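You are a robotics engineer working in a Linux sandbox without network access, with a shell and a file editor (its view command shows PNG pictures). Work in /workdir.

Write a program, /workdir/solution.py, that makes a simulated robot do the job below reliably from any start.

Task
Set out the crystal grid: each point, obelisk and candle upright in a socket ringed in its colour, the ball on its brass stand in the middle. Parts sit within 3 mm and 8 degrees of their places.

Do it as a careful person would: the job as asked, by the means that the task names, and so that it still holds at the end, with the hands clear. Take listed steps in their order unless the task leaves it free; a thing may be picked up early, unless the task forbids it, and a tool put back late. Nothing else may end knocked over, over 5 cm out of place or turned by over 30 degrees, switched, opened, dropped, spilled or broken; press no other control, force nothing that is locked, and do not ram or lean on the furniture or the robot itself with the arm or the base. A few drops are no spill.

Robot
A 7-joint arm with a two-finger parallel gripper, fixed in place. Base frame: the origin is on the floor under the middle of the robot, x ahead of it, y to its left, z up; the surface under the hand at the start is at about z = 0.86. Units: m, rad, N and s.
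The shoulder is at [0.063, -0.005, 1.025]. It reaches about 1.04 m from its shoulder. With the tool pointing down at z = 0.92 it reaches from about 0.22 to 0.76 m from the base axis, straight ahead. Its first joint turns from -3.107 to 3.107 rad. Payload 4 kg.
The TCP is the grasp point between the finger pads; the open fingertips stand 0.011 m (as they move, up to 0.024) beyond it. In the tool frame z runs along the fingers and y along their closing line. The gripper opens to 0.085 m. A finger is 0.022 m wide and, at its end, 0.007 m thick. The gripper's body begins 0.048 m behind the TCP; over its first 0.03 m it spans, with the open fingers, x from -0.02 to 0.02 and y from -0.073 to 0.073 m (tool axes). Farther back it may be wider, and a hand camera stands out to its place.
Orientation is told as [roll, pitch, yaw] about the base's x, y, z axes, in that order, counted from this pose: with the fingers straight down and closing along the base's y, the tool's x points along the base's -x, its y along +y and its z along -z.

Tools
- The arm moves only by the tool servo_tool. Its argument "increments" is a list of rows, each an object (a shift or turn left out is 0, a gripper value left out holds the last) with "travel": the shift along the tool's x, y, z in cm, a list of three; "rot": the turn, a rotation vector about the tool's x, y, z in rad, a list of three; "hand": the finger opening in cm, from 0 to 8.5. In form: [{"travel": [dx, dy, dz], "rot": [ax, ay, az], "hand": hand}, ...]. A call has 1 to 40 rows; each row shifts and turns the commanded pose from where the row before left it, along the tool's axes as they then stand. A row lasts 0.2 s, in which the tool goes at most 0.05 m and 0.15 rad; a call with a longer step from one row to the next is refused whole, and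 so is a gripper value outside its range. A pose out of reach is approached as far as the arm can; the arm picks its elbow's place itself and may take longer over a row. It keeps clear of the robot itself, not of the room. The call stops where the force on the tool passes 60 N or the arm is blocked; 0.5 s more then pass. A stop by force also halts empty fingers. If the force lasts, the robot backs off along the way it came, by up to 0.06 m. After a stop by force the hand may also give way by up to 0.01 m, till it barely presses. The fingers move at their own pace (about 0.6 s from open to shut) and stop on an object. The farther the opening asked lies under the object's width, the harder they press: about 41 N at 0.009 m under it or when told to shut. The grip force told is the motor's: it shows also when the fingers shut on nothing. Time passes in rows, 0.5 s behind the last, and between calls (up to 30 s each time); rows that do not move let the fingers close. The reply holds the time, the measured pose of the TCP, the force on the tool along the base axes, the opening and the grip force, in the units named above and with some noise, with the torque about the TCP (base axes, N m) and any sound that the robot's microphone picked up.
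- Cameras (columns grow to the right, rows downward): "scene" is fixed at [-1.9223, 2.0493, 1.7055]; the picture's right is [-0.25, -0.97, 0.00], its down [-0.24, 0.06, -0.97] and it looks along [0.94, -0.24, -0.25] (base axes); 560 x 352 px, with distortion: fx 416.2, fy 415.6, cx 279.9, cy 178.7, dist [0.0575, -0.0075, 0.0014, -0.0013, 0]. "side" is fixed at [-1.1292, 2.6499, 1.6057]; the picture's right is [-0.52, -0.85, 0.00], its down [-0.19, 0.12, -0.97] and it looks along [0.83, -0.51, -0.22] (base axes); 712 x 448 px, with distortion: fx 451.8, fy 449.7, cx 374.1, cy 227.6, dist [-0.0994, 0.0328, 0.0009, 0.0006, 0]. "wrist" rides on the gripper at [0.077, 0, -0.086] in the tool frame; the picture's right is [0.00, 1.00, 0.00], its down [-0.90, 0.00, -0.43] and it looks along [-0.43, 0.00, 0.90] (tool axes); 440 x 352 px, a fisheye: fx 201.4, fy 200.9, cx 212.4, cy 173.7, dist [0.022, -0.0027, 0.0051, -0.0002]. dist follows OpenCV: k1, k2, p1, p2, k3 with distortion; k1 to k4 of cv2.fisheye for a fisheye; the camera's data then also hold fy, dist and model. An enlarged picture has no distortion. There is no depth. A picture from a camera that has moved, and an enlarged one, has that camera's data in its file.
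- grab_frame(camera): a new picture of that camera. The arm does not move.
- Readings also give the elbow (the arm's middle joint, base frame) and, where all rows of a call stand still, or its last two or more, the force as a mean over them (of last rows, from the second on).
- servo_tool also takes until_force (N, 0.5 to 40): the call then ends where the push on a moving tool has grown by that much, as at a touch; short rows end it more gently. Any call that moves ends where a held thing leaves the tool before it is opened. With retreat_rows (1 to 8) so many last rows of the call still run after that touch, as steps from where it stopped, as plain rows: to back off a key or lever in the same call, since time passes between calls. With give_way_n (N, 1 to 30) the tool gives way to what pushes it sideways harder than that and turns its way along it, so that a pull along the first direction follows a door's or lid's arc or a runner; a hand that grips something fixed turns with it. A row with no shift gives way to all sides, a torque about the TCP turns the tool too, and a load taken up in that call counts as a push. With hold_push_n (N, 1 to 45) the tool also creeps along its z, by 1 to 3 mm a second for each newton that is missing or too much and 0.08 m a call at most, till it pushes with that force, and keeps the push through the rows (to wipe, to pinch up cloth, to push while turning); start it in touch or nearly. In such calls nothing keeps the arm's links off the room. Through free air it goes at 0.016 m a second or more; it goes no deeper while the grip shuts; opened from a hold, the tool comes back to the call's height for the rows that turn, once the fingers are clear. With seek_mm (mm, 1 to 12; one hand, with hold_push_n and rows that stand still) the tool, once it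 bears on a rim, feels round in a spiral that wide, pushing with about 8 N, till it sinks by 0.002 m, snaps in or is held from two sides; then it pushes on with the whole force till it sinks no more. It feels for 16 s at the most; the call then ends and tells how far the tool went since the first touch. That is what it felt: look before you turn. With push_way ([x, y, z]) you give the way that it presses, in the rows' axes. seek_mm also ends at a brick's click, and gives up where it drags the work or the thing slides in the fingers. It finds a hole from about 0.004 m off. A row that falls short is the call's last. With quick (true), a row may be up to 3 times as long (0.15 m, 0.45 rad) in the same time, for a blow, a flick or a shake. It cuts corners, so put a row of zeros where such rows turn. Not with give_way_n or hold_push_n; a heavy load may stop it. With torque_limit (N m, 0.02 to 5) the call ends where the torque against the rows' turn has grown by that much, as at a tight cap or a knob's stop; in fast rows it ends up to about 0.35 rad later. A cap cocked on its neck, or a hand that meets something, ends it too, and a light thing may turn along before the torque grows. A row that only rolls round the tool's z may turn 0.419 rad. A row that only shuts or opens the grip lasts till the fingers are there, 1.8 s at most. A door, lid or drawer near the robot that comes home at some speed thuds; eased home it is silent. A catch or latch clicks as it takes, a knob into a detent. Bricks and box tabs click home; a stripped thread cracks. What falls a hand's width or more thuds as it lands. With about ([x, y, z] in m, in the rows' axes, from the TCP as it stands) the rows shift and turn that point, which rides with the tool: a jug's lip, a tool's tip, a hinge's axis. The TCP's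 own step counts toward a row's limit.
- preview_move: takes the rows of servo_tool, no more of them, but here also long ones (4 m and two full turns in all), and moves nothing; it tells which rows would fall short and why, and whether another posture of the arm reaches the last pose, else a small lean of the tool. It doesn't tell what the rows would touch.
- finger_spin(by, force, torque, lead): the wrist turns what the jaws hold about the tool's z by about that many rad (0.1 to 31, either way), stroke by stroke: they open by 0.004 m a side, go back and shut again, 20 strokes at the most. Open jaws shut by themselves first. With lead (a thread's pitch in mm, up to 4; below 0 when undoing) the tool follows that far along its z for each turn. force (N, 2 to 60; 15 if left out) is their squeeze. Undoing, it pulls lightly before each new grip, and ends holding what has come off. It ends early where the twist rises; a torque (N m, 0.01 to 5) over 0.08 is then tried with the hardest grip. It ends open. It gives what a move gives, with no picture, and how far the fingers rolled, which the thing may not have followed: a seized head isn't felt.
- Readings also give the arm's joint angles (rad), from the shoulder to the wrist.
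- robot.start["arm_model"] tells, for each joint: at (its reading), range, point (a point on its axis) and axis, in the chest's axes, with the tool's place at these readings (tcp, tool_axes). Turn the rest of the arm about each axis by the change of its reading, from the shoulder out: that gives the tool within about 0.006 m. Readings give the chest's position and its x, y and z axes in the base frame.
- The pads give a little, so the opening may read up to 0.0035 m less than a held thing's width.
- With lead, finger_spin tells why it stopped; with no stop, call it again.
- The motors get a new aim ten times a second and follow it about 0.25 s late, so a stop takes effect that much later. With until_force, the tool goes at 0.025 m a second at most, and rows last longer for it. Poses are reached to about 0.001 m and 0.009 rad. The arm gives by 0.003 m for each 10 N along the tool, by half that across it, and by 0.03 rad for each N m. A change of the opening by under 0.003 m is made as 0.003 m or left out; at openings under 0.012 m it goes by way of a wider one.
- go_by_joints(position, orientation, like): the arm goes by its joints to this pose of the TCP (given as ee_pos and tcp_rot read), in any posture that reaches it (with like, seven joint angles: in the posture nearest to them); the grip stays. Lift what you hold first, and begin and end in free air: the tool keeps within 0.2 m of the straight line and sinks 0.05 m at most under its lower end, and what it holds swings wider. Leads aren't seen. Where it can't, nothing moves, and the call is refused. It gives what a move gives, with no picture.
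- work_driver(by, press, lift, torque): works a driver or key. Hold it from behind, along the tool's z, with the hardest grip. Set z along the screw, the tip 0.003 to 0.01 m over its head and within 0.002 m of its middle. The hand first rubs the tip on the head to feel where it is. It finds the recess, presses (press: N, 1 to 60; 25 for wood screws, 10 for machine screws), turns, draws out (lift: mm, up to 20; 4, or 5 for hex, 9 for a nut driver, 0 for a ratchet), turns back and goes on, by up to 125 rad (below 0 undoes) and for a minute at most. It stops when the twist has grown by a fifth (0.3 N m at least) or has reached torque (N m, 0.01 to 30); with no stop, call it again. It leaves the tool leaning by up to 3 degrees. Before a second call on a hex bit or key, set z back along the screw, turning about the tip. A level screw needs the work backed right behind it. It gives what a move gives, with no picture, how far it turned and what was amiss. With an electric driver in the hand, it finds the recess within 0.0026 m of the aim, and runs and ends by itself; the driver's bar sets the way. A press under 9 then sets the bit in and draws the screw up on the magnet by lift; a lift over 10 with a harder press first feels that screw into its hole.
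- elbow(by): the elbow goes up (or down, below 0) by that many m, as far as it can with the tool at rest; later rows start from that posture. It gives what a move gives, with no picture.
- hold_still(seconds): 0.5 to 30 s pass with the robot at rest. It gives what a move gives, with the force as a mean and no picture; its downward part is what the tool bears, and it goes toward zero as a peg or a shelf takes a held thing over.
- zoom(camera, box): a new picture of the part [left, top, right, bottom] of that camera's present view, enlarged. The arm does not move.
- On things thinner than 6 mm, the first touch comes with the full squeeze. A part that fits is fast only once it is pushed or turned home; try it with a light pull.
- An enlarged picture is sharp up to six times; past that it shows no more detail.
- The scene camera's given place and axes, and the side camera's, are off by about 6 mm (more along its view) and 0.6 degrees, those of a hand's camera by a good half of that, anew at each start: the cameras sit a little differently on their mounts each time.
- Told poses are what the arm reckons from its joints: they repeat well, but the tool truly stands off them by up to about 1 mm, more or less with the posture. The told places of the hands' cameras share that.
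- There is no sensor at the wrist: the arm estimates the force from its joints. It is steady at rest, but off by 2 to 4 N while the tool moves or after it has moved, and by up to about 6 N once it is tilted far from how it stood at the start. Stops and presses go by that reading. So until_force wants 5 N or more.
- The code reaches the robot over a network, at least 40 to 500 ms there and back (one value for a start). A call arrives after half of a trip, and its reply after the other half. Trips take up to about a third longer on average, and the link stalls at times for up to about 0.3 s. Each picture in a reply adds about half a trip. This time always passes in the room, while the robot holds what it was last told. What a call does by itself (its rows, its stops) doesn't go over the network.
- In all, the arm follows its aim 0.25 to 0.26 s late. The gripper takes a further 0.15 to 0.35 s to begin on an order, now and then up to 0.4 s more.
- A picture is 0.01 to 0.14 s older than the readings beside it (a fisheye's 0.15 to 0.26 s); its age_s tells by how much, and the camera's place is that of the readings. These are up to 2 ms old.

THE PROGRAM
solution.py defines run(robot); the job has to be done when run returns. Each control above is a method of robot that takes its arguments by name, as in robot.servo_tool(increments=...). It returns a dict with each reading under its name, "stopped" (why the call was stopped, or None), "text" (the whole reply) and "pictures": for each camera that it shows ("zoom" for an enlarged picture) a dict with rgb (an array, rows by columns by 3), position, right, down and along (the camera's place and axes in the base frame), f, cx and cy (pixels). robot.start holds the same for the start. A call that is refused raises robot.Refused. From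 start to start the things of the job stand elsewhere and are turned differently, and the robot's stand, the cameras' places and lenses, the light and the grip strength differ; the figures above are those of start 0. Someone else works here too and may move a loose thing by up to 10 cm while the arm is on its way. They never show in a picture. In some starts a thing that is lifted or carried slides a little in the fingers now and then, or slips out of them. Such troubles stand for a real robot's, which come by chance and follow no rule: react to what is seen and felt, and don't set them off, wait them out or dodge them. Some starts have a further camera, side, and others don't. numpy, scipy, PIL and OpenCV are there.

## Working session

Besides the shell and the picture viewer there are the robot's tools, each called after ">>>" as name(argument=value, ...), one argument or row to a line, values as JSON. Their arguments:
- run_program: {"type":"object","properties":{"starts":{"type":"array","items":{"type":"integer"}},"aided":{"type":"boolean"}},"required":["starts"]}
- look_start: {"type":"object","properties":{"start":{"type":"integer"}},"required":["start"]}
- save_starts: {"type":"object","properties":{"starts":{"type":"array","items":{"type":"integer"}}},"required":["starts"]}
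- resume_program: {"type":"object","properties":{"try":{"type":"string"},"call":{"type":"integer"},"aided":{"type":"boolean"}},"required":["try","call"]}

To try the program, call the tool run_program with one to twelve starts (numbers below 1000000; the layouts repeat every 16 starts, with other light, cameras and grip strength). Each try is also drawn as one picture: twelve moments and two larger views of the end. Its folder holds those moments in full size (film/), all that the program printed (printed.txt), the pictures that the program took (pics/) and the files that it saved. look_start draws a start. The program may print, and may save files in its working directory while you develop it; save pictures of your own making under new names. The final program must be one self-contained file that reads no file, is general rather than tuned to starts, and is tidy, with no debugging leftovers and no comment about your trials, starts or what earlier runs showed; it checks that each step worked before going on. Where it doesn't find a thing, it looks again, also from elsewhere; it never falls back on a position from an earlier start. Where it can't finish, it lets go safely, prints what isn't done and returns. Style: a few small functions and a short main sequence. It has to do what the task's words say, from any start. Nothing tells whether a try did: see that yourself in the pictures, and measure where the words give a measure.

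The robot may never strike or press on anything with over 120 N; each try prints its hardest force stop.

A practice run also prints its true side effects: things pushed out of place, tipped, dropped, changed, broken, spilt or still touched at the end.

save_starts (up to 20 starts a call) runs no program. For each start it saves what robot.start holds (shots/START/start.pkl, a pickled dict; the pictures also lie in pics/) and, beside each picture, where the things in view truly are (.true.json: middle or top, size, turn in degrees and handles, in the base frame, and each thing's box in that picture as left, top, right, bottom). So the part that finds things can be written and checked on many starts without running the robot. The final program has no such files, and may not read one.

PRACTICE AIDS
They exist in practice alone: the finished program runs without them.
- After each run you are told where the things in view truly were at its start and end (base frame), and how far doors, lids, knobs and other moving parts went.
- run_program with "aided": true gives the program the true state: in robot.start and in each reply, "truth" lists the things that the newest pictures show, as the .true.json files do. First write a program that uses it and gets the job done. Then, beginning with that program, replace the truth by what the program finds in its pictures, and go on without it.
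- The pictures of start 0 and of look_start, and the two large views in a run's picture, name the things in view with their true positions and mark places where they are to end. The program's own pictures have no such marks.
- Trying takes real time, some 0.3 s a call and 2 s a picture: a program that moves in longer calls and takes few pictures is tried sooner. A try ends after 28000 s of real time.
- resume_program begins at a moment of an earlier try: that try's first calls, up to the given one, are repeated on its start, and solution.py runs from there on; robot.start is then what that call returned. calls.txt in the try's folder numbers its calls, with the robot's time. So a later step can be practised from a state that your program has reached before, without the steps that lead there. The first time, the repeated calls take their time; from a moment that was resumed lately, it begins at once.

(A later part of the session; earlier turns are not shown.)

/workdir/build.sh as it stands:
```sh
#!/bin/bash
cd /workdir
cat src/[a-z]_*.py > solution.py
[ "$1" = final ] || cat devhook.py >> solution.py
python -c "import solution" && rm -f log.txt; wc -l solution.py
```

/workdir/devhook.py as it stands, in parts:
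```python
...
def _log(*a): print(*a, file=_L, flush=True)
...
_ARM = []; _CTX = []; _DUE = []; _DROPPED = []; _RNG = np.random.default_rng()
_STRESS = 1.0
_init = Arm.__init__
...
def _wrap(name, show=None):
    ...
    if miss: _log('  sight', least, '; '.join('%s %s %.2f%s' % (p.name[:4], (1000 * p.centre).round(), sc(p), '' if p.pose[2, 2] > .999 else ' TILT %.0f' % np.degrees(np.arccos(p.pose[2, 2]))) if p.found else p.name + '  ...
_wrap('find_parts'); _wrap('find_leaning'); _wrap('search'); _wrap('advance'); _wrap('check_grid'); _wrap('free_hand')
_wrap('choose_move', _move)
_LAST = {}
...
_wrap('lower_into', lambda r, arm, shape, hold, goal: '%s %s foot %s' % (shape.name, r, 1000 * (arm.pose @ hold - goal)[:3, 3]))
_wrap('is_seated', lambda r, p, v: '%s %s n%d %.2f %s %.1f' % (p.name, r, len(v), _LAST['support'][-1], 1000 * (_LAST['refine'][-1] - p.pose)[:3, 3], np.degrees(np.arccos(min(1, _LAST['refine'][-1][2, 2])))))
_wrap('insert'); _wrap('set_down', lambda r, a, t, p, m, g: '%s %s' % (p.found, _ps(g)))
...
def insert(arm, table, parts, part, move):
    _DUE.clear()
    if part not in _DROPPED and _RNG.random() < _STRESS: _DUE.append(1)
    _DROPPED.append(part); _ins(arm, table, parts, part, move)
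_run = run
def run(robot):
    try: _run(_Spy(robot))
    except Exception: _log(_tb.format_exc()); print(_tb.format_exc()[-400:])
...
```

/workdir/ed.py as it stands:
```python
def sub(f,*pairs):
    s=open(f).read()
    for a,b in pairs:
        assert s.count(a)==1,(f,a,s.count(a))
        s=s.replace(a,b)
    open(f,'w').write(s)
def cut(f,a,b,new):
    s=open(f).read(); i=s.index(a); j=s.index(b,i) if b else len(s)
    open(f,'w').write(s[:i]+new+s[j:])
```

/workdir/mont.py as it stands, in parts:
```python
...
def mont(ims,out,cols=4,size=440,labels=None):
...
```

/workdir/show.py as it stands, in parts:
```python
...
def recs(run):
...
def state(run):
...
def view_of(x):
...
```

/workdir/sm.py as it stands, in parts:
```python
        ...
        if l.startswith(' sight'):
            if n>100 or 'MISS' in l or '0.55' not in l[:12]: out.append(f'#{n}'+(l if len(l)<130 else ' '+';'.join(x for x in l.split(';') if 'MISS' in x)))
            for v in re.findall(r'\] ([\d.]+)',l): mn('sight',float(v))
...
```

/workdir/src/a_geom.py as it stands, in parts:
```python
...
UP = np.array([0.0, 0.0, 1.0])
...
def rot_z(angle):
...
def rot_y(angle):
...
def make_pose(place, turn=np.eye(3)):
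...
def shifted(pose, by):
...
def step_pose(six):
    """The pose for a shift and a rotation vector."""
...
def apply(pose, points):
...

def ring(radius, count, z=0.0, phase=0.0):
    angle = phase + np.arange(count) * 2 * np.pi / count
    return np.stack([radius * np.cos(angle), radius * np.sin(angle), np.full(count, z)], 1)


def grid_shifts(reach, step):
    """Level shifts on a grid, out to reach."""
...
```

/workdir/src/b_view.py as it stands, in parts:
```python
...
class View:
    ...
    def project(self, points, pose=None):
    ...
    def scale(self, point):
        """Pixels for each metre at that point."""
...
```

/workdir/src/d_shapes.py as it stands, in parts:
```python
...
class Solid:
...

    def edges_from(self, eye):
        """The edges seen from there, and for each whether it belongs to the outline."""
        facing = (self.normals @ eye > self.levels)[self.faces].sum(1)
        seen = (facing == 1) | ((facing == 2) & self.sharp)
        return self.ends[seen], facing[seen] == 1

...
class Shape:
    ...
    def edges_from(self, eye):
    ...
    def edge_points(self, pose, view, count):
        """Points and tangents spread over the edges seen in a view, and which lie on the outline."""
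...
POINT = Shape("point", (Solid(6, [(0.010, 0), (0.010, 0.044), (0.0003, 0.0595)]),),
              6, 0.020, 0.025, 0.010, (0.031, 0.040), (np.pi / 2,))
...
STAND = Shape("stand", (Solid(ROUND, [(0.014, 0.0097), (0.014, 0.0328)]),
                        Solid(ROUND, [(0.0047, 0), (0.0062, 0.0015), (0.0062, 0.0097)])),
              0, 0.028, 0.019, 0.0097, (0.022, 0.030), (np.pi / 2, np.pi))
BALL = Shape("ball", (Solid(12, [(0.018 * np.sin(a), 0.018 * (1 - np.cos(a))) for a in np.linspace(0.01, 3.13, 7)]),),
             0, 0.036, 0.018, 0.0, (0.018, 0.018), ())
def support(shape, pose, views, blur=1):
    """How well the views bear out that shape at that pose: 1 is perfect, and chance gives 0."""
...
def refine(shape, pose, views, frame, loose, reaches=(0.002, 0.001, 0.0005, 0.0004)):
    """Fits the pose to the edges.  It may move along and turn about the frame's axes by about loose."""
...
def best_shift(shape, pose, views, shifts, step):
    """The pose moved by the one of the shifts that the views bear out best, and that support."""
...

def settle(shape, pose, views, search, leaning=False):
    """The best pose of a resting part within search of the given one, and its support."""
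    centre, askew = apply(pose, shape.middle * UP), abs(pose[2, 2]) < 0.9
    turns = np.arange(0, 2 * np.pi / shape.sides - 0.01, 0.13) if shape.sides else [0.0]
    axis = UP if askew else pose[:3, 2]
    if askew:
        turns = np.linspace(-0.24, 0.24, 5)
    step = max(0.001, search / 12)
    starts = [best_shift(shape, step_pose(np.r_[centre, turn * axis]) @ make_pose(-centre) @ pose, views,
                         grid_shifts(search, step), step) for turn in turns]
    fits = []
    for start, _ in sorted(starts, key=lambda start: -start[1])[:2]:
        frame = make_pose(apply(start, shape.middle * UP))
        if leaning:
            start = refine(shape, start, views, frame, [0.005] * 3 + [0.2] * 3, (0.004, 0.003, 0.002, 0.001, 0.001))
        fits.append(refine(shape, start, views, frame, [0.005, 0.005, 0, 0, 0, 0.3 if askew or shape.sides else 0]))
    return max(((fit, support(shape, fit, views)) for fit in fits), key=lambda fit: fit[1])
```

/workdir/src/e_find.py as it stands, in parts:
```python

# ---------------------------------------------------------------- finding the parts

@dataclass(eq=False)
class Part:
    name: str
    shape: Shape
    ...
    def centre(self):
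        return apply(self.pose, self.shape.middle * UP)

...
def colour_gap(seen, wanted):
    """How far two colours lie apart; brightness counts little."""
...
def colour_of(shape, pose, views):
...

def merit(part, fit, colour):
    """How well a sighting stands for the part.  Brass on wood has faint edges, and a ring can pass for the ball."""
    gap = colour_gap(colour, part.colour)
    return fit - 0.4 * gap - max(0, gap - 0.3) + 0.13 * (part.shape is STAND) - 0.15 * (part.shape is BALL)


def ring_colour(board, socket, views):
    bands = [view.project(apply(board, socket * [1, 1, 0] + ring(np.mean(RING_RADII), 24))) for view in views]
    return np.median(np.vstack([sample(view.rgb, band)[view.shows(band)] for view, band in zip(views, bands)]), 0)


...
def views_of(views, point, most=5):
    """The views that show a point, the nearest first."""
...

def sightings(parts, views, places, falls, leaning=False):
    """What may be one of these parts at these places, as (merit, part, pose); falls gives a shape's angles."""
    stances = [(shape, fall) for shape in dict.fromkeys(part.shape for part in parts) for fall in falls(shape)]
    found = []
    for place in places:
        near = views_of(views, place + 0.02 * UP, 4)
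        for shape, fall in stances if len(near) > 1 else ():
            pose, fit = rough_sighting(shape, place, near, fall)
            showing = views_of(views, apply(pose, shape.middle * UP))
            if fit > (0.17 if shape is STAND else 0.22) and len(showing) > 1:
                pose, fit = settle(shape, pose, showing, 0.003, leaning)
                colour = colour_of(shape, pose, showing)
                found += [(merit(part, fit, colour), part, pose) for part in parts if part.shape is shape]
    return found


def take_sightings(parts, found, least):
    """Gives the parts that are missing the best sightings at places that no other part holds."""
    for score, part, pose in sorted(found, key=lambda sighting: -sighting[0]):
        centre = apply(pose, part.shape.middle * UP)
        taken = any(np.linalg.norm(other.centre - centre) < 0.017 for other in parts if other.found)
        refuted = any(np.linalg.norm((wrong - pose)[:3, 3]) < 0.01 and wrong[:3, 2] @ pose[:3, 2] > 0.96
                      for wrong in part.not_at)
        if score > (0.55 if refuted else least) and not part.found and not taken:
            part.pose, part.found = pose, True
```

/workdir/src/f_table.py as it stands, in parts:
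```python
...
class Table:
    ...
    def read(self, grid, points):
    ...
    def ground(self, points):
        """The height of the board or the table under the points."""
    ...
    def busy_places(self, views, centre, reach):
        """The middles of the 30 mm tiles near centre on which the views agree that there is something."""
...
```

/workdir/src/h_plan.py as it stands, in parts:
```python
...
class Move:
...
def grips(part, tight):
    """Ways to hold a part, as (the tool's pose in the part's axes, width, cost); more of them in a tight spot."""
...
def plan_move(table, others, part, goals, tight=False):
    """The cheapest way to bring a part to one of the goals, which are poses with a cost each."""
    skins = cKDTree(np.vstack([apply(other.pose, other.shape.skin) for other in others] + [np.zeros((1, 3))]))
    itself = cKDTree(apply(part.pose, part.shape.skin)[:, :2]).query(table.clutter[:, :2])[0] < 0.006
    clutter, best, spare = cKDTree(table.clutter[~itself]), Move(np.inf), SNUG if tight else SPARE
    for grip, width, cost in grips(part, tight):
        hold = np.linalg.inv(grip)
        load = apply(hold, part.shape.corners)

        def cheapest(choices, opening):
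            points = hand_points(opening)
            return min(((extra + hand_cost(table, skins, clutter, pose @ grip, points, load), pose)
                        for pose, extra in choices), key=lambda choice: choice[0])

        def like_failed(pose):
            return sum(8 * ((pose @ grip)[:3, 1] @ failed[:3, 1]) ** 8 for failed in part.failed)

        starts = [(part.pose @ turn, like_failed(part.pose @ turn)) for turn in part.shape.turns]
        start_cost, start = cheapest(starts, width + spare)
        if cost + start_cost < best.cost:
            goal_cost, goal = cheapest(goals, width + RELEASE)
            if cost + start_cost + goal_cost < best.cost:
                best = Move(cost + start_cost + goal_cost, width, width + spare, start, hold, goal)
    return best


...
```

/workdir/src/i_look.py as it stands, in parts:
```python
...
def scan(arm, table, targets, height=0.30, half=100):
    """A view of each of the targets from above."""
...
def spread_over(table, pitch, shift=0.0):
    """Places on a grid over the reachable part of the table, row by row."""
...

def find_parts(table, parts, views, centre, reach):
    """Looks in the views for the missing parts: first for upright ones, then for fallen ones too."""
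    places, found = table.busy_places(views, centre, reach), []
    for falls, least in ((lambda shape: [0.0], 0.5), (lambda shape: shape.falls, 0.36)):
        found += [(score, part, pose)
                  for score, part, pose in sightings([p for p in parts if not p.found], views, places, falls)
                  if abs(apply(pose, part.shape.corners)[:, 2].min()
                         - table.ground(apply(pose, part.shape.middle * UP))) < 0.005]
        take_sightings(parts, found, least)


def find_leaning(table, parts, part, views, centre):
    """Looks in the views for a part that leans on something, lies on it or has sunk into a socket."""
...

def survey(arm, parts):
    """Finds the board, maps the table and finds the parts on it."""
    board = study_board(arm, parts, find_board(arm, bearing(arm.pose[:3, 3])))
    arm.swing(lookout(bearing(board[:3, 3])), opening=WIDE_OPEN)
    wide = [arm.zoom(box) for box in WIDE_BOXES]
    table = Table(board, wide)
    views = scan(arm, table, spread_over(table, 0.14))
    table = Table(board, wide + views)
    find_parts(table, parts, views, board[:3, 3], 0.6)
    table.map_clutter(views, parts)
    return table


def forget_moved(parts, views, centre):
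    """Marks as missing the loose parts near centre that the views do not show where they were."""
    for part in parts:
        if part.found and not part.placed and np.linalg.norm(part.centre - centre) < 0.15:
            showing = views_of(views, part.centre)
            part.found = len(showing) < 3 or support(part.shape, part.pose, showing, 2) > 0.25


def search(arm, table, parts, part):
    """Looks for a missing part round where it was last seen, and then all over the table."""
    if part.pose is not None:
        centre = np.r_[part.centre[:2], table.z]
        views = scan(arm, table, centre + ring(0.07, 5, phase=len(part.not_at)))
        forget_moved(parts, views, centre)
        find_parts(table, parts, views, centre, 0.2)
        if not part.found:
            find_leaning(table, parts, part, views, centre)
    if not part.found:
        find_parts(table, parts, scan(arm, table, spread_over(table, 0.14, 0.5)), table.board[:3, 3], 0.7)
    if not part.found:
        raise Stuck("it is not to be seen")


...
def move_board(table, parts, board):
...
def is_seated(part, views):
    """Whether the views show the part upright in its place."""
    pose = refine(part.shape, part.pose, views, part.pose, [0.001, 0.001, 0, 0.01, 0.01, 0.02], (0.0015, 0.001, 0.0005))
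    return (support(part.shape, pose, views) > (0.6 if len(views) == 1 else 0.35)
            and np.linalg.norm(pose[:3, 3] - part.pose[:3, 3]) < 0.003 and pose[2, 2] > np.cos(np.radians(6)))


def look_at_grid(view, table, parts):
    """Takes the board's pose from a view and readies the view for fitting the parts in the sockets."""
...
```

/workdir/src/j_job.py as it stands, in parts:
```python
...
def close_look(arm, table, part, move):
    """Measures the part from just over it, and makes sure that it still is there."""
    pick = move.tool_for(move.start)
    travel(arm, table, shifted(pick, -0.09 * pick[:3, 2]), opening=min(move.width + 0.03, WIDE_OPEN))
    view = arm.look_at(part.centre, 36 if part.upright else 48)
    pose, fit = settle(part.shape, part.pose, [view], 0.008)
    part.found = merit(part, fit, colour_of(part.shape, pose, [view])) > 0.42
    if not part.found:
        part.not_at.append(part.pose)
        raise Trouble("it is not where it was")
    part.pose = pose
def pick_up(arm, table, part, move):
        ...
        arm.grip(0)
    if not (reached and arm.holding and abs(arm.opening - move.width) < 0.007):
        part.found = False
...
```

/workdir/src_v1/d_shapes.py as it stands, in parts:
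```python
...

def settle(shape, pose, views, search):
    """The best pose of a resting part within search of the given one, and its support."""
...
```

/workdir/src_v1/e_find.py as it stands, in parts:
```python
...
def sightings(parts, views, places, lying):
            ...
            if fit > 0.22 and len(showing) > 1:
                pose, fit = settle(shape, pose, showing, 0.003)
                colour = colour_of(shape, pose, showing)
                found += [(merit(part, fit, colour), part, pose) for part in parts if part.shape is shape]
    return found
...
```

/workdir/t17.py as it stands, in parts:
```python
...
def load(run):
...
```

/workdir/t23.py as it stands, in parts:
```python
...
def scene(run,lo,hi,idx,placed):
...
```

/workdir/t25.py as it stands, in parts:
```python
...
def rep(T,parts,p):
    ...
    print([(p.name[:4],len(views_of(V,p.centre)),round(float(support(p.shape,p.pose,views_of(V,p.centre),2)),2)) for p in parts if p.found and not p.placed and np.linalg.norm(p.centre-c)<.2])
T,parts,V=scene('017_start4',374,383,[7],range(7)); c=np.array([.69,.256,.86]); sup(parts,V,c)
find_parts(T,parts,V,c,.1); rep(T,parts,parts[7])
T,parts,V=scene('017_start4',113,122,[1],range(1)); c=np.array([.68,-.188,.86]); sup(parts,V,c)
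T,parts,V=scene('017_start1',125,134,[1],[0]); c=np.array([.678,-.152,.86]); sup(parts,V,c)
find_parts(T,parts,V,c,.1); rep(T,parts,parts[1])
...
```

```bash
cd /workdir && sed -i 's/showing, 2) > 0.25/showing, 2) > 0.15/' src/i_look.py && cat > t26.py <<'EOF'
from t23 import *
exec(open('t25.py').read().split('T,parts,V=')[0])
T,parts,V=scene('017_start1',359,368,[],[0,2,3,4,6,7,8]); c=np.array([.58,.087,.86]); t=time.time()
p=min(parts[6:9],key=lambda p:p.centre[1]); p.found=p.placed=False
find_leaning(T,parts,p,V,c); print(p.found,p.centre,np.degrees(np.arccos(p.pose[2,2])),time.time()-t,support(p.shape,p.pose,V)); rep(T,parts,p)
x=[x for x in pickle.load(open('runs/017_start1/rec.pkl','rb')) if x['n']==358][0]; x['pic']['rgb']=cv2.imdecode(x['pic']['rgb'],1); v=view_of(x); q,f=settle(p.shape,p.pose,[v],.008); print(f)
ims=[]
for w,pose in [(v,q)]+[(w,p.pose) for w in V]:
    im=np.ascontiguousarray(w.rgb.astype(np.uint8)[...,::-1]); px=w.project(p.shape.edge_points(pose,w,100)[0]); c=px.mean(0).astype(int); h=int(.04*w.scale(pose[:3,3]))
    im=cv2.warpAffine(im,np.array([[200/h,0,200-c[0]*200/h],[0,200/h,200-c[1]*200/h]]),(400,400))
    for a in px: cv2.circle(im,tuple(((a-c)*200/h+200).round().astype(int)),1,(0,0,255),-1)
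    ims.append(im)
mont(ims,'v/m.png',3,400,['']*6)
EOF
python t26.py
```

```text
False [ 0.6176 -0.0462  0.8883] 0.0 37.03154230117798 0.30865887740902614
obelisk [ 0.6176 -0.0462  0.8883] cost 0.1 0.02 0.038 (array([0.    , 0.    , 0.0393]), array([ 0.,  0., -1.])) 0s
0.0
```

View /workdir/v/m.png

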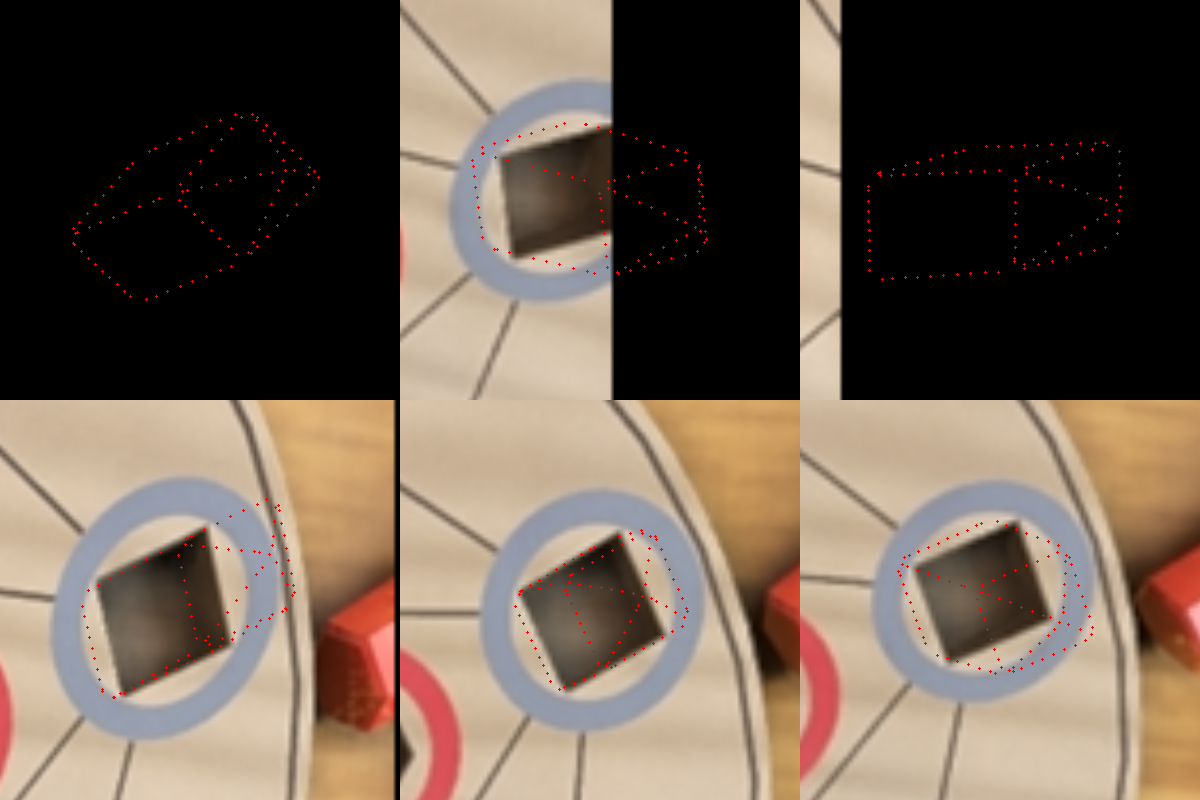

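```bash
cd /workdir && cat > e1.py <<'EOF'
from ed import *
sub('src/d_shapes.py',("def settle(shape, pose, views, search, leaning=False):","def settle(shape, pose, views, search):"),
("""        if leaning:
            start = refine(shape, start, views, frame, [0.005] * 3 + [0.2] * 3, (0.004, 0.003, 0.002, 0.001, 0.001))
""",""))
sub('src/e_find.py',("places, falls, leaning=False):","places, falls):"),("showing, 0.003, leaning)","showing, 0.003)"),
("def take_sightings",'''def leaning_sightings(part, views, centre):
    """What may be the part near that centre, however it leans and is rolled."""
    shape, near = part.shape, views_of(views, centre)
    shifts = np.vstack([grid_shifts(0.0125, 0.0025) + rise * UP for rise in np.arange(-0.015, 0.021, 0.005)])
    rolls = np.arange(0, 2 * np.pi / shape.sides - 0.01, 0.53) if shape.sides else [0.0]
    turns = [rot_z(heading) @ rot_y(fall) @ rot_z(roll) for fall in np.arange(0, 2.4, 0.26) for roll in rolls
             for heading in np.linspace(0, 2 * np.pi, 1 + int(23 * np.sin(fall)), endpoint=False)]
    starts = [best_shift(shape, make_pose(centre - shape.middle * turn[:, 2], turn), near, shifts, 0.0025)
              for turn in (turns[:1] if shape is BALL else turns)]
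    for pose, _ in sorted(starts, key=lambda start: -start[1])[:8]:
        pose = refine(shape, pose, near, make_pose(apply(pose, shape.middle * UP)),
                      [0.005] * 3 + [0.2 * (shape is not BALL)] * 3, (0.003, 0.003, 0.002, 0.002, 0.001, 0.001))
        yield merit(part, support(shape, pose, near), colour_of(shape, pose, near)), part, pose


def take_sightings'''))
sub('src/i_look.py',("""        take_sightings(parts, found, least)
""","""        take_sightings(parts, found, least)
    return found
"""),("""        find_parts(table, parts, views, centre, 0.2)
        if not part.found:
            find_leaning(table, parts, part, views, centre)
    if not part.found:
        find_parts(table, parts, scan(arm, table, spread_over(table, 0.14, 0.5)), table.board[:3, 3], 0.7)
""","""        find_parts(table, parts, views, centre, 0.2)
    if not part.found:
        find_parts(table, parts, scan(arm, table, spread_over(table, 0.14, 0.5)), table.board[:3, 3], 0.7)
"""))
cut('src/i_look.py','def find_parts','def survey','''def find_leaning(parts, part, views, found):
    """Looks near its best sightings for a part that leans on something, lies on it or has sunk into a socket."""
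    taken, places = [other.centre for other in parts if other.found], []
    for _, sighted, pose in sorted(found, key=lambda sighting: -sighting[0]):
        centre = apply(pose, part.shape.middle * UP)
        if sighted is part and all(np.linalg.norm(centre - place) > 0.02 for place in taken + places):
            places.append(centre)
    take_sightings(parts, [found for centre in places[:4] for found in leaning_sightings(part, views, centre)], 0.36)


def find_parts(table, parts, views, centre, reach):
    """Looks in the views for the missing parts: first for upright ones, then for lying ones, then for any."""
    places, found = table.busy_places(views, centre, reach), []
    for falls in (lambda shape: [0.0], lambda shape: shape.falls):
        found += sightings([part for part in parts if not part.found], views, places, falls)
        take_sightings(parts, [(score, part, pose) for score, part, pose in found
                               if abs(apply(pose, part.shape.corners)[:, 2].min()
                                      - table.ground(apply(pose, part.shape.middle * UP))) < 0.005], 0.5)
    for part in parts:
        if not part.found:
            find_leaning(parts, part, views, found)


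''')
EOF
python e1.py; cat > t26.py <<'EOF'
from t23 import *
import dev
exec(open('t25.py').read().split('T,parts,V=')[0])
ts=dev.take_sightings
def spy(parts,found,least):
    print(least,[(round(float(s),2),p.name[:4],(1000*apply(q,p.shape.middle*UP)).round().tolist(),round(np.degrees(np.arccos(q[2,2].clip(-1,1))))) for s,p,q in sorted(found,key=lambda f:-f[0])[:12:3]]); ts(parts,found,least)
dev.take_sightings=spy
T,parts,V=scene('017_start1',359,368,[],[0,2,3,4,6,7,8]); c=np.array([.58,.087,.86]); t=time.time()
p=min(parts[6:9],key=lambda p:p.centre[1]); p.found=p.placed=False
for i in (1,9,12,13): parts[i].found=False
find_parts(T,parts,V,c,.15); print(p.found,p.centre,np.degrees(np.arccos(p.pose[2,2])),time.time()-t,support(p.shape,p.pose,V)); rep(T,parts,p)
x=[x for x in pickle.load(open('runs/017_start1/rec.pkl','rb')) if x['n']==358][0]; x['pic']['rgb']=cv2.imdecode(x['pic']['rgb'],1); v=view_of(x); q,f=settle(p.shape,p.pose,[v],.008); print(f)
EOF
python t26.py
```

```text
0.5 [(0.63, 'stan', [539.0, 89.0, 898.0], 0), (0.37, 'obel', [612.0, 133.0, 898.0], 0), (0.3, 'cand', [592.0, 4.0, 909.0], 0), (0.27, 'cand', [510.0, 130.0, 909.0], 0)]
0.5 [(0.63, 'stan', [539.0, 89.0, 898.0], 0), (0.5, 'stan', [537.0, 88.0, 893.0], 180), (0.38, 'obel', [613.0, 132.0, 898.0], 0), (0.33, 'obel', [579.0, 87.0, 889.0], 92)]
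0.36 [(0.33, 'rose', [458.0, -5.0, 880.0], 95), (0.32, 'rose', [451.0, 1.0, 873.0], 83), (0.31, 'rose', [453.0, 84.0, 877.0], 83), (0.3, 'rose', [674.0, 1.0, 874.0], 85)]
0.36 [(0.69, 'obel', [585.0, 82.0, 892.0], 70), (0.69, 'obel', [585.0, 82.0, 892.0], 70), (0.43, 'obel', [622.0, -56.0, 873.0], 130), (0.38, 'obel', [621.0, -40.0, 893.0], 28)]
0.36 [(0.44, 'cand', [665.0, 49.0, 891.0], 18), (0.41, 'cand', [593.0, 2.0, 897.0], 15), (0.41, 'cand', [512.0, 129.0, 891.0], 13), (0.38, 'cand', [661.0, 56.0, 901.0], 30)]
0.36 [(0.4, 'stan', [590.0, -2.0, 879.0], 22), (0.36, 'stan', [509.0, 130.0, 879.0], 24), (0.34, 'stan', [590.0, -1.0, 883.0], 21), (0.3, 'stan', [509.0, 131.0, 883.0], 16)]
0.36 [(0.44, 'ball', [511.0, -47.0, 881.0], 0), (0.33, 'ball', [621.0, -48.0, 878.0], 0)]
True [0.5846 0.0816 0.8915] 69.84103478268884 77.32030415534973 0.7282738816755477
obelisk [0.5846 0.0816 0.8915] cost inf None None False 3s
0.9205939782987427
```

```bash
cd /workdir && cat > e1.py <<'EOF'
from ed import *
cut('src/i_look.py','def find_leaning','def survey','''def find_leaning(parts, part, views, found):
    """Looks near its best sightings for a part that leans on something, lies on it or has sunk into a socket."""
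    taken, places = [other.centre for other in parts if other.found], []
    for _, sighted, pose in sorted(found, key=lambda sighting: -sighting[0]):
        centre = part.shape.centre(pose)
        if sighted is part and all(np.linalg.norm(centre - place) > 0.02 for place in taken + places):
            places.append(centre)
    take_sightings(parts, [sighting for at in places[:4] for sighting in leaning_sightings(part, views, at)], SURE)


def find_parts(table, parts, views, centre, reach):
    """Looks in the views for the missing parts: upright, lying, leaning, and at last in doubtful sightings."""
    places, found = table.busy_places(views, centre, reach), []
    for falls in (lambda shape: [0.0], lambda shape: shape.falls):
        missing = [part for part in parts if not part.found]
        found += [(score, part, pose) for score, part, pose in sightings(missing, views, places, falls)
                  if abs(apply(pose, part.shape.corners)[:, 2].min() - table.ground(part.shape.centre(pose))) < 0.005]
        take_sightings(parts, found, SURE)
    for part in parts:
        if not part.found:
            find_leaning(parts, part, views, found)
    take_sightings(parts, found, DOUBTFUL)


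''')
sub('src/e_find.py',("finding the parts\n","finding the parts\n\nSURE, DOUBTFUL = 0.5, 0.36  # merits of a sighting\n\n"),
("apply(pose, part.shape.middle * UP)","part.shape.centre(pose)"),("apply(self.pose, self.shape.middle * UP)","self.shape.centre(self.pose)"),
("views_of(views, apply(pose, shape.middle * UP))","views_of(views, shape.centre(pose))"),("make_pose(apply(pose, shape.middle * UP))","make_pose(shape.centre(pose))"),
("(0.55 if refuted else least)","(SURE + 0.05 if refuted else least)"))
sub('src/d_shapes.py',("apply(pose, shape.middle * UP)","shape.centre(pose)"),("apply(start, shape.middle * UP)","shape.centre(start)"),
("    def edges_from(self, eye):\n        if self.name","    def centre(self, pose):\n        return apply(pose, self.middle * UP)\n\n    def edges_from(self, eye):\n        if self.name"))
sub('src/a_geom.py',("def ring(",'''def unrolled(pose):
    """The pose turned about its own z until its y is level."""
    x, y, z = pose[:3, 2]
    return make_pose(pose[:3, 3], rot_z(np.arctan2(y, x)) @ rot_y(np.arctan2(np.hypot(x, y), z)))


def ring('''))
sub('src/h_plan.py',("""    for grip, width, cost in grips(part, tight):
""","""    poses = [(part.pose if part.upright else unrolled(part.pose)) @ turn for turn in part.shape.turns]
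    for grip, width, cost in grips(part, tight):
"""),("""        starts = [(part.pose @ turn, like_failed(part.pose @ turn)) for turn in part.shape.turns]
        start_cost, start = cheapest(starts, width + spare)
""","""        start_cost, start = cheapest([(pose, like_failed(pose)) for pose in poses], width + spare)
"""))
sub('src/j_job.py',("abs(arm.opening - move.width) < 0.007","abs(arm.opening - move.width) < 0.009"))
EOF
python e1.py; python t26.py | tail -3
cat > t27.py <<'EOF'
# seated test on full and on empty sockets
from show import *
import dev
for run in sys.argv[1:]:
    T,parts=state(run); R=recs(run)
    full=[view_of(x) for x in R if x['ctx']==['check_grid']][-3:]
    empty=sorted([view_of(x) for x in R if x['ctx']==['survey']][3:],key=lambda v:np.linalg.norm(v.project(T.board[:3,3])-v.centre))[:3]
    for name,V in (('full',full),('empty',empty)):
        for p in parts: p.pose=T.board@p.socket; p.placed=p.found=True
        V=[look_at_grid(v,T,parts) for v in V]; out=[]
        for p in parts:
            pose=refine(p.shape,p.pose,V,p.pose,[0.001,0.001,0,0.01,0.01,0.02],(0.0015,0.001,0.0005))
            out.append((support(p.shape,pose,V),colour_gap(colour_of(p.shape,pose,V),p.colour)))
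        print(run,name,(100*np.array(out)).round().astype(int).T.tolist())
EOF
python t27.py 016_start17 016_start12 015_start11 015_start15 014_start9
```

```text
True [0.5846 0.0816 0.8915] 69.84103478268884 81.03896045684814 0.7282738816755477
obelisk [0.5846 0.0816 0.8915] cost 7.9 0.02 0.028 (array([ 0.0161, -0.    ,  0.0533]), array([ 0.2415,  0.4351, -0.8674])) 4s
0.9205939782987427
016_start17 full [[62, 54, 60, 57, 52, 54, 51, 52, 43, 55, 53, 62, 20, 79], [11, 4, 16, 13, 22, 24, 16, 11, 17, 13, 11, 15, 71, 3]]
016_start17 empty [[17, 11, 25, 24, 24, 14, 14, 21, 21, -4, 18, -7, 55, 46], [36, 25, 51, 35, 51, 59, 12, 12, 13, 5, 5, 11, 58, 15]]
016_start12 full [[61, 61, 62, 59, 53, 62, 59, 53, 54, 66, 61, 60, 19, 83], [6, 2, 10, 13, 15, 22, 12, 14, 10, 13, 12, 10, 70, 3]]
016_start12 empty [[17, 18, 23, 25, 23, 13, 18, 23, 17, -8, -8, 23, 51, 51], [40, 28, 50, 38, 49, 54, 17, 16, 14, 6, 5, 3, 55, 17]]
015_start11 full [[59, 56, 63, 57, 56, 55, 46, 53, 46, 61, 61, 56, 18, 78], [9, 5, 1, 8, 19, 25, 16, 16, 9, 13, 11, 13, 72, 3]]
015_start11 empty [[18, 17, 19, 26, 25, 19, 11, 19, 16, -1, 31, -9, 45, 40], [39, 24, 48, 35, 49, 56, 10, 11, 8, 13, 8, 7, 61, 11]]
015_start15 full [[64, 60, 65, 59, 56, 59, 53, 57, 45, 65, 59, 61, 20, 82], [9, 2, 5, 10, 19, 23, 9, 13, 15, 11, 12, 14, 72, 2]]
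015_start15 empty [[24, 19, 26, 27, 28, 17, 19, 15, 9, 23, 2, -4, 53, 55], [42, 24, 50, 39, 41, 57, 13, 14, 15, 5, 4, 11, 57, 14]]
014_start9 full [[63, 61, 63, 58, 53, 56, 55, 47, 47, 58, 58, 53, 22, 83], [17, 7, 12, 17, 29, 27, 23, 24, 15, 19, 22, 19, 78, 6]]
014_start9 empty [[21, 14, 20, 25, 27, 21, 16, 15, 20, -16, -13, 20, 51, 51], [42, 31, 48, 35, 40, 62, 15, 17, 14, 6, 16, 11, 62, 12]]
```

```bash
cd /workdir && cat > e1.py <<'EOF'
from ed import *
sub('src/i_look.py',("""    return (support(part.shape, pose, views) > (0.6 if len(views) == 1 else 0.35)
""","""    return (merit(part, pose, views) > (SURE if len(views) == 1 else 0.3)
"""))
cut('src/e_find.py','def merit','def ring_colour','''def merit(part, pose, views):
    """How well the views show the part there.  Brass on wood has faint edges, and a ring can pass for the ball."""
    gap = colour_gap(colour_of(part.shape, pose, views), part.colour)
    return support(part.shape, pose, views) - 0.4 * gap - max(0, gap - 0.3) + {STAND: 0.13, BALL: -0.15}.get(part.shape, 0)


'''.replace("    return support(part.shape, pose, views) - 0.4 * gap - max(0, gap - 0.3) + {STAND: 0.13, BALL: -0.15}.get(part.shape, 0)",
"    allowance = {STAND: 0.13, BALL: -0.15}.get(part.shape, 0)\n    return support(part.shape, pose, views) - 0.4 * gap - max(0, gap - 0.3) + allowance"))
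sub('src/e_find.py',("""                pose, fit = settle(shape, pose, showing, 0.003)
                colour = colour_of(shape, pose, showing)
                found += [(merit(part, fit, colour), part, pose)""","""                pose = settle(shape, pose, showing, 0.003)
                found += [(merit(part, pose, showing), part, pose)"""),
("merit(part, support(shape, pose, near), colour_of(shape, pose, near))","merit(part, pose, near)"))
sub('src/d_shapes.py',("within search of the given one, and its support.","within search of the given one."),
("    return max(((fit, support(shape, fit, views)) for fit in fits), key=lambda fit: fit[1])","    return max(fits, key=lambda fit: support(shape, fit, views))"))
sub('src/j_job.py',("pose, fit = settle(","pose = settle("),("merit(part, fit, colour_of(part.shape, pose, [view]))","merit(part, pose, [view])"))
sub('devhook.py',("len(v), _LAST['support'][-1]","len(v), _LAST['merit'][-1]"),("_wrap('find_leaning'); ",""))
sub('sm.py',("""            if n>100 or 'MISS' in l or '0.55' not in l[:12]: out""","""            if (n>77 and '[' in l) or ('MISS' in l and '0.36' in l[:12]): out"""))
EOF
python e1.py; ./build.sh; python - <<'EOF'
import time
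from t23 import *
T,parts,V=scene('016_start17',22,72,range(14),[]); t=time.time(); find_parts(T,parts,V,T.board[:3,3],.6); print([p.found for p in parts],time.time()-t)
t=time.time(); colour_of(POINT,parts[0].pose,V[:5]); print(time.time()-t)
EOF
rm -rf runs/01[4-7]*/pics
```

```text
1553 solution.py
[True, True, True, True, True, True, True, True, True, True, True, True, True, True] 16.195886611938477
0.0009965896606445312
```

```bash
cd /workdir && cat > e1.py <<'EOF'
from ed import *
sub('devhook.py',("""_STRESS: _DUE.append(1)
""","""_STRESS: _DUE.append(1)
    elif part not in _DROPPED and _STRESS:
        d = np.r_[_RNG.uniform(-.003, .003), 0, -_RNG.uniform(0.002, .009), 0, _RNG.uniform(-.15, .15) * (part.shape is not BALL), 0]; pads = make_pose([0, 0, .013])
        old = move.hold; move.hold = pads @ step_pose(d) @ np.linalg.inv(pads) @ move.hold; _log('                    TEST SLID', 1000 * (old - move.hold)[:3, 3], round(-np.degrees(d[4]), 1))
"""),("_STRESS = 1.0","_STRESS = 0.45"),
("_run = run\n","""_pl = place
def place(arm, table, parts, part, daring):
    if _STRESS and not part.placed and part not in _DROPPED:
        if part is parts[3]: part.pose = shifted(part.pose, rot_z(_RNG.uniform(0, 7)) @ [.09, 0, 0])
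        if part is parts[9]: move_board(table, parts, table.board @ make_pose([.04, .03, 0], rot_z(.3)))
    _pl(arm, table, parts, part, daring)
_run = run
"""))
EOF
python e1.py; ./build.sh
```

```text
1562 solution.py
```

>>> run_program(
  starts=[2,3,6],
  aided=true,
)

```text
start 2: the program ran to its end; ended at 898 s after 487 calls; force stops 0; side effects: none; picture: runs/018_start2/film.png
truly, at the start (base frame, m): amethyst point middle [0.362, 0.63, 0.89], turned -136.0 degrees; rose quartz point middle [0.495, 0.091, 0.89], turned 158.0 degrees; citrine point middle [0.456, 0.484, 0.89], turned -133.0 degrees; aventurine point middle [0.456, -0.033, 0.89], turned -33.0 degrees; sodalite point middle [0.551, 0.52, 0.89], turned -21.0 degrees; jasper point middle [0.563, 0.047, 0.89], turned -83.0 degrees; agate obelisk middle [0.532, -0.061, 0.883], turned 79.0 degrees; spell candle middle [0.506, 0.459, 0.891], turned 56.0 degrees; agate obelisk middle [0.555, 0.461, 0.883], turned 82.0 degrees; spell candle middle [0.572, -0.133, 0.891], turned -173.0 degrees; agate obelisk middle [0.626, 0.625, 0.883], turned 50.0 degrees; spell candle middle [0.466, -0.088, 0.891], turned -126.0 degrees; ball stand middle [0.622, -0.032, 0.876], turned -54.0 degrees; crystal ball middle [0.441, 0.074, 0.878], turned 59.0 degrees; grid board middle [0.522, 0.278, 0.87], turned -82.0 degrees
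truly, at the end (base frame, m): amethyst point middle [0.573, 0.283, 0.9], turned -172.0 degrees; rose quartz point middle [0.541, 0.324, 0.9], turned 127.0 degrees; citrine point middle [0.49, 0.317, 0.9], turned 127.0 degrees; aventurine point middle [0.47, 0.269, 0.9], turned 67.0 degrees; sodalite point middle [0.5, 0.228, 0.9], turned 8.0 degrees; jasper point middle [0.552, 0.234, 0.9], turned -112.0 degrees; agate obelisk middle [0.561, 0.373, 0.893], turned 158.0 degrees; spell candle middle [0.623, 0.289, 0.901], turned 3.0 degrees; agate obelisk middle [0.417, 0.262, 0.893], turned 97.0 degrees; spell candle middle [0.458, 0.359, 0.901], turned -163.0 degrees; agate obelisk middle [0.584, 0.193, 0.893], turned -52.0 degrees; spell candle middle [0.481, 0.18, 0.901], turned -103.0 degrees; ball stand middle [0.52, 0.276, 0.887], turned -2.0 degrees; crystal ball middle [0.52, 0.276, 0.918], turned 76.0 degrees; grid board middle [0.521, 0.276, 0.87], turned -83.0 degrees; stand block middle [0.588, 0.1, 0.867], turned -82.0 degrees
truly, parts that move: cauldron handle turns from 0 (shut) to 207 (open) degrees: -0 at the start, -0 to -0 on the way, -0 at the end
amethyst point: TEST DROP
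rose quartz point: TEST DROP
aventurine point: it is not where it was
aventurine point: it does not go in
obelisk: TEST DROP
candle: the board is not where it was
ball: TEST DROP
The crystal grid is set out.

start 3: the program ran to its end; ended at 1705 s after 791 calls; force stops 0; side effects: none; picture: runs/018_start3/film.png
truly, at the start (base frame, m): amethyst point middle [0.529, 0.31, 0.89], turned 158.0 degrees; rose quartz point middle [0.411, -0.353, 0.89], turned -92.0 degrees; citrine point middle [0.55, 0.182, 0.89], turned -169.0 degrees; aventurine point middle [0.46, -0.345, 0.89], turned -15.0 degrees; sodalite point middle [0.636, 0.186, 0.89], turned -71.0 degrees; jasper point middle [0.608, -0.319, 0.89], turned -76.0 degrees; agate obelisk middle [0.515, -0.22, 0.883], turned 4.0 degrees; spell candle middle [0.6, 0.146, 0.891], turned -143.0 degrees; agate obelisk middle [0.593, 0.225, 0.883], turned 23.0 degrees; spell candle middle [0.504, -0.173, 0.891], turned -102.0 degrees; agate obelisk middle [0.743, 0.044, 0.883], turned 137.0 degrees; spell candle middle [0.562, -0.262, 0.891], turned 176.0 degrees; crystal ball middle [0.429, -0.284, 0.878], turned -111.0 degrees; grid board middle [0.559, -0.011, 0.87], turned -95.0 degrees
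truly, at the end (base frame, m): amethyst point middle [0.609, -0.017, 0.9], turned 174.0 degrees; rose quartz point middle [0.587, 0.031, 0.9], turned -66.0 degrees; citrine point middle [0.536, 0.036, 0.9], turned -127.0 degrees; aventurine point middle [0.505, -0.006, 0.9], turned -126.0 degrees; sodalite point middle [0.526, -0.054, 0.9], turned 174.0 degrees; jasper point middle [0.577, -0.059, 0.9], turned -6.0 degrees; agate obelisk middle [0.453, 0.0, 0.893], turned 84.0 degrees; spell candle middle [0.496, -0.096, 0.901], turned -138.0 degrees; agate obelisk middle [0.618, 0.073, 0.893], turned 144.0 degrees; spell candle middle [0.514, 0.084, 0.901], turned -93.0 degrees; agate obelisk middle [0.598, -0.107, 0.893], turned 24.0 degrees; spell candle middle [0.66, -0.023, 0.901], turned 107.0 degrees; crystal ball middle [0.556, -0.012, 0.918], turned -123.0 degrees; grid board middle [0.557, -0.012, 0.87], turned -96.0 degrees; stand block middle [0.583, -0.199, 0.867], turned -95.0 degrees; black salt jar lid middle [0.734, -0.197, 0.942], turned -106.0 degrees
truly, parts that move: cauldron handle turns from 0 (shut) to 207 (open) degrees: -0 at the start, -0 to -0 on the way, -0 at the end
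rose quartz point: it slipped out of the fingers
rose quartz point: stopped in row 6: the held thing left the tool; the commanded pose is now the measured one
aventurine point: it is not where it was
aventurine point: TEST DROP
jasper point: TEST DROP
obelisk: TEST DROP
obelisk: there is no safe way to take it
candle: TEST DROP
candle: there is no safe way to take it
candle: TEST DROP
candle: it is not where it was
candle: the fingers met something
candle: the board is not where it was
stand: TEST DROP
ball: TEST DROP
ball: there is no safe way to take it
obelisk: there is no safe way to take it
ball: there is no safe way to take it
obelisk: there is no safe way to take it
obelisk: there is no safe way to take it
obelisk: stopped in row 13: the held thing left the tool; the commanded pose is now the measured one
The crystal grid is set out.

start 6: the program ran to its end; ended at 1406 s after 697 calls; force stops 0; side effects: none; picture: runs/018_start6/film.png
truly, at the start (base frame, m): amethyst point middle [0.642, 0.325, 0.89], turned -153.0 degrees; rose quartz point middle [0.676, -0.225, 0.89], turned 50.0 degrees; citrine point middle [0.764, 0.183, 0.89], turned 180.0 degrees; aventurine point middle [0.702, -0.3, 0.89], turned -48.0 degrees; sodalite point middle [0.458, 0.291, 0.89], turned -177.0 degrees; jasper point middle [0.528, -0.296, 0.89], turned 88.0 degrees; agate obelisk middle [0.628, -0.297, 0.883], turned -21.0 degrees; spell candle middle [0.782, 0.236, 0.891], turned -103.0 degrees; agate obelisk middle [0.593, 0.352, 0.883], turned 39.0 degrees; spell candle middle [0.487, -0.216, 0.891], turned -109.0 degrees; agate obelisk middle [0.436, 0.392, 0.883], turned 70.0 degrees; spell candle middle [0.588, -0.235, 0.891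], turned 139.0 degrees; ball stand middle [0.65, -0.148, 0.876], turned 44.0 degrees; crystal ball middle [0.532, -0.095, 0.878], turned -51.0 degrees; cork ring middle [0.576, -0.16, 0.864], turned -84.0 degrees
truly, at the end (base frame, m): amethyst point middle [0.642, 0.103, 0.9], turned -116.0 degrees; rose quartz point middle [0.611, 0.145, 0.9], turned -54.0 degrees; citrine point middle [0.56, 0.139, 0.9], turned -174.0 degrees; aventurine point middle [0.539, 0.092, 0.9], turned 66.0 degrees; sodalite point middle [0.569, 0.05, 0.9], turned -174.0 degrees; jasper point middle [0.621, 0.055, 0.9], turned 126.0 degrees; agate obelisk middle [0.487, 0.087, 0.893], turned 6.0 degrees; spell candle middle [0.694, 0.108, 0.901], turned -77.0 degrees; agate obelisk middle [0.633, 0.192, 0.893], turned 66.0 degrees; spell candle middle [0.53, 0.181, 0.901], turned -117.0 degrees; agate obelisk middle [0.651, 0.013, 0.893], turned -54.0 degrees; spell candle middle [0.547, 0.002, 0.901], turned -140.0 degrees; ball stand middle [0.613, 0.112, 0.894], turned 146.0 degrees; crystal ball middle [0.532, -0.095, 0.878], turned -51.0 degrees; grid board middle [0.59, 0.097, 0.87], turned -84.0 degrees; stand block middle [0.648, -0.083, 0.867], turned -84.0 degrees
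truly, parts that move: cauldron handle turns from 0 (shut) to 207 (open) degrees: -0 at the start, -0 to -0 on the way, -0 at the end
rose quartz point: TEST DROP
citrine point: TEST DROP
aventurine point: there is no safe way to take it
sodalite point: TEST DROP
obelisk: TEST DROP
candle: TEST DROP
candle: the board is not where it was
candle: TEST DROP
candle: it is not where it was
stand: TEST DROP
stand: it is not to be seen
aventurine point: it is not where it was
aventurine point: TEST DROP
stand: there is no safe way to take it
stand: there is no safe way to take it
stand: it is not where it was
stand: there is no safe way to take it
stand: there is no safe way to take it
Not in place: stand, ball
```

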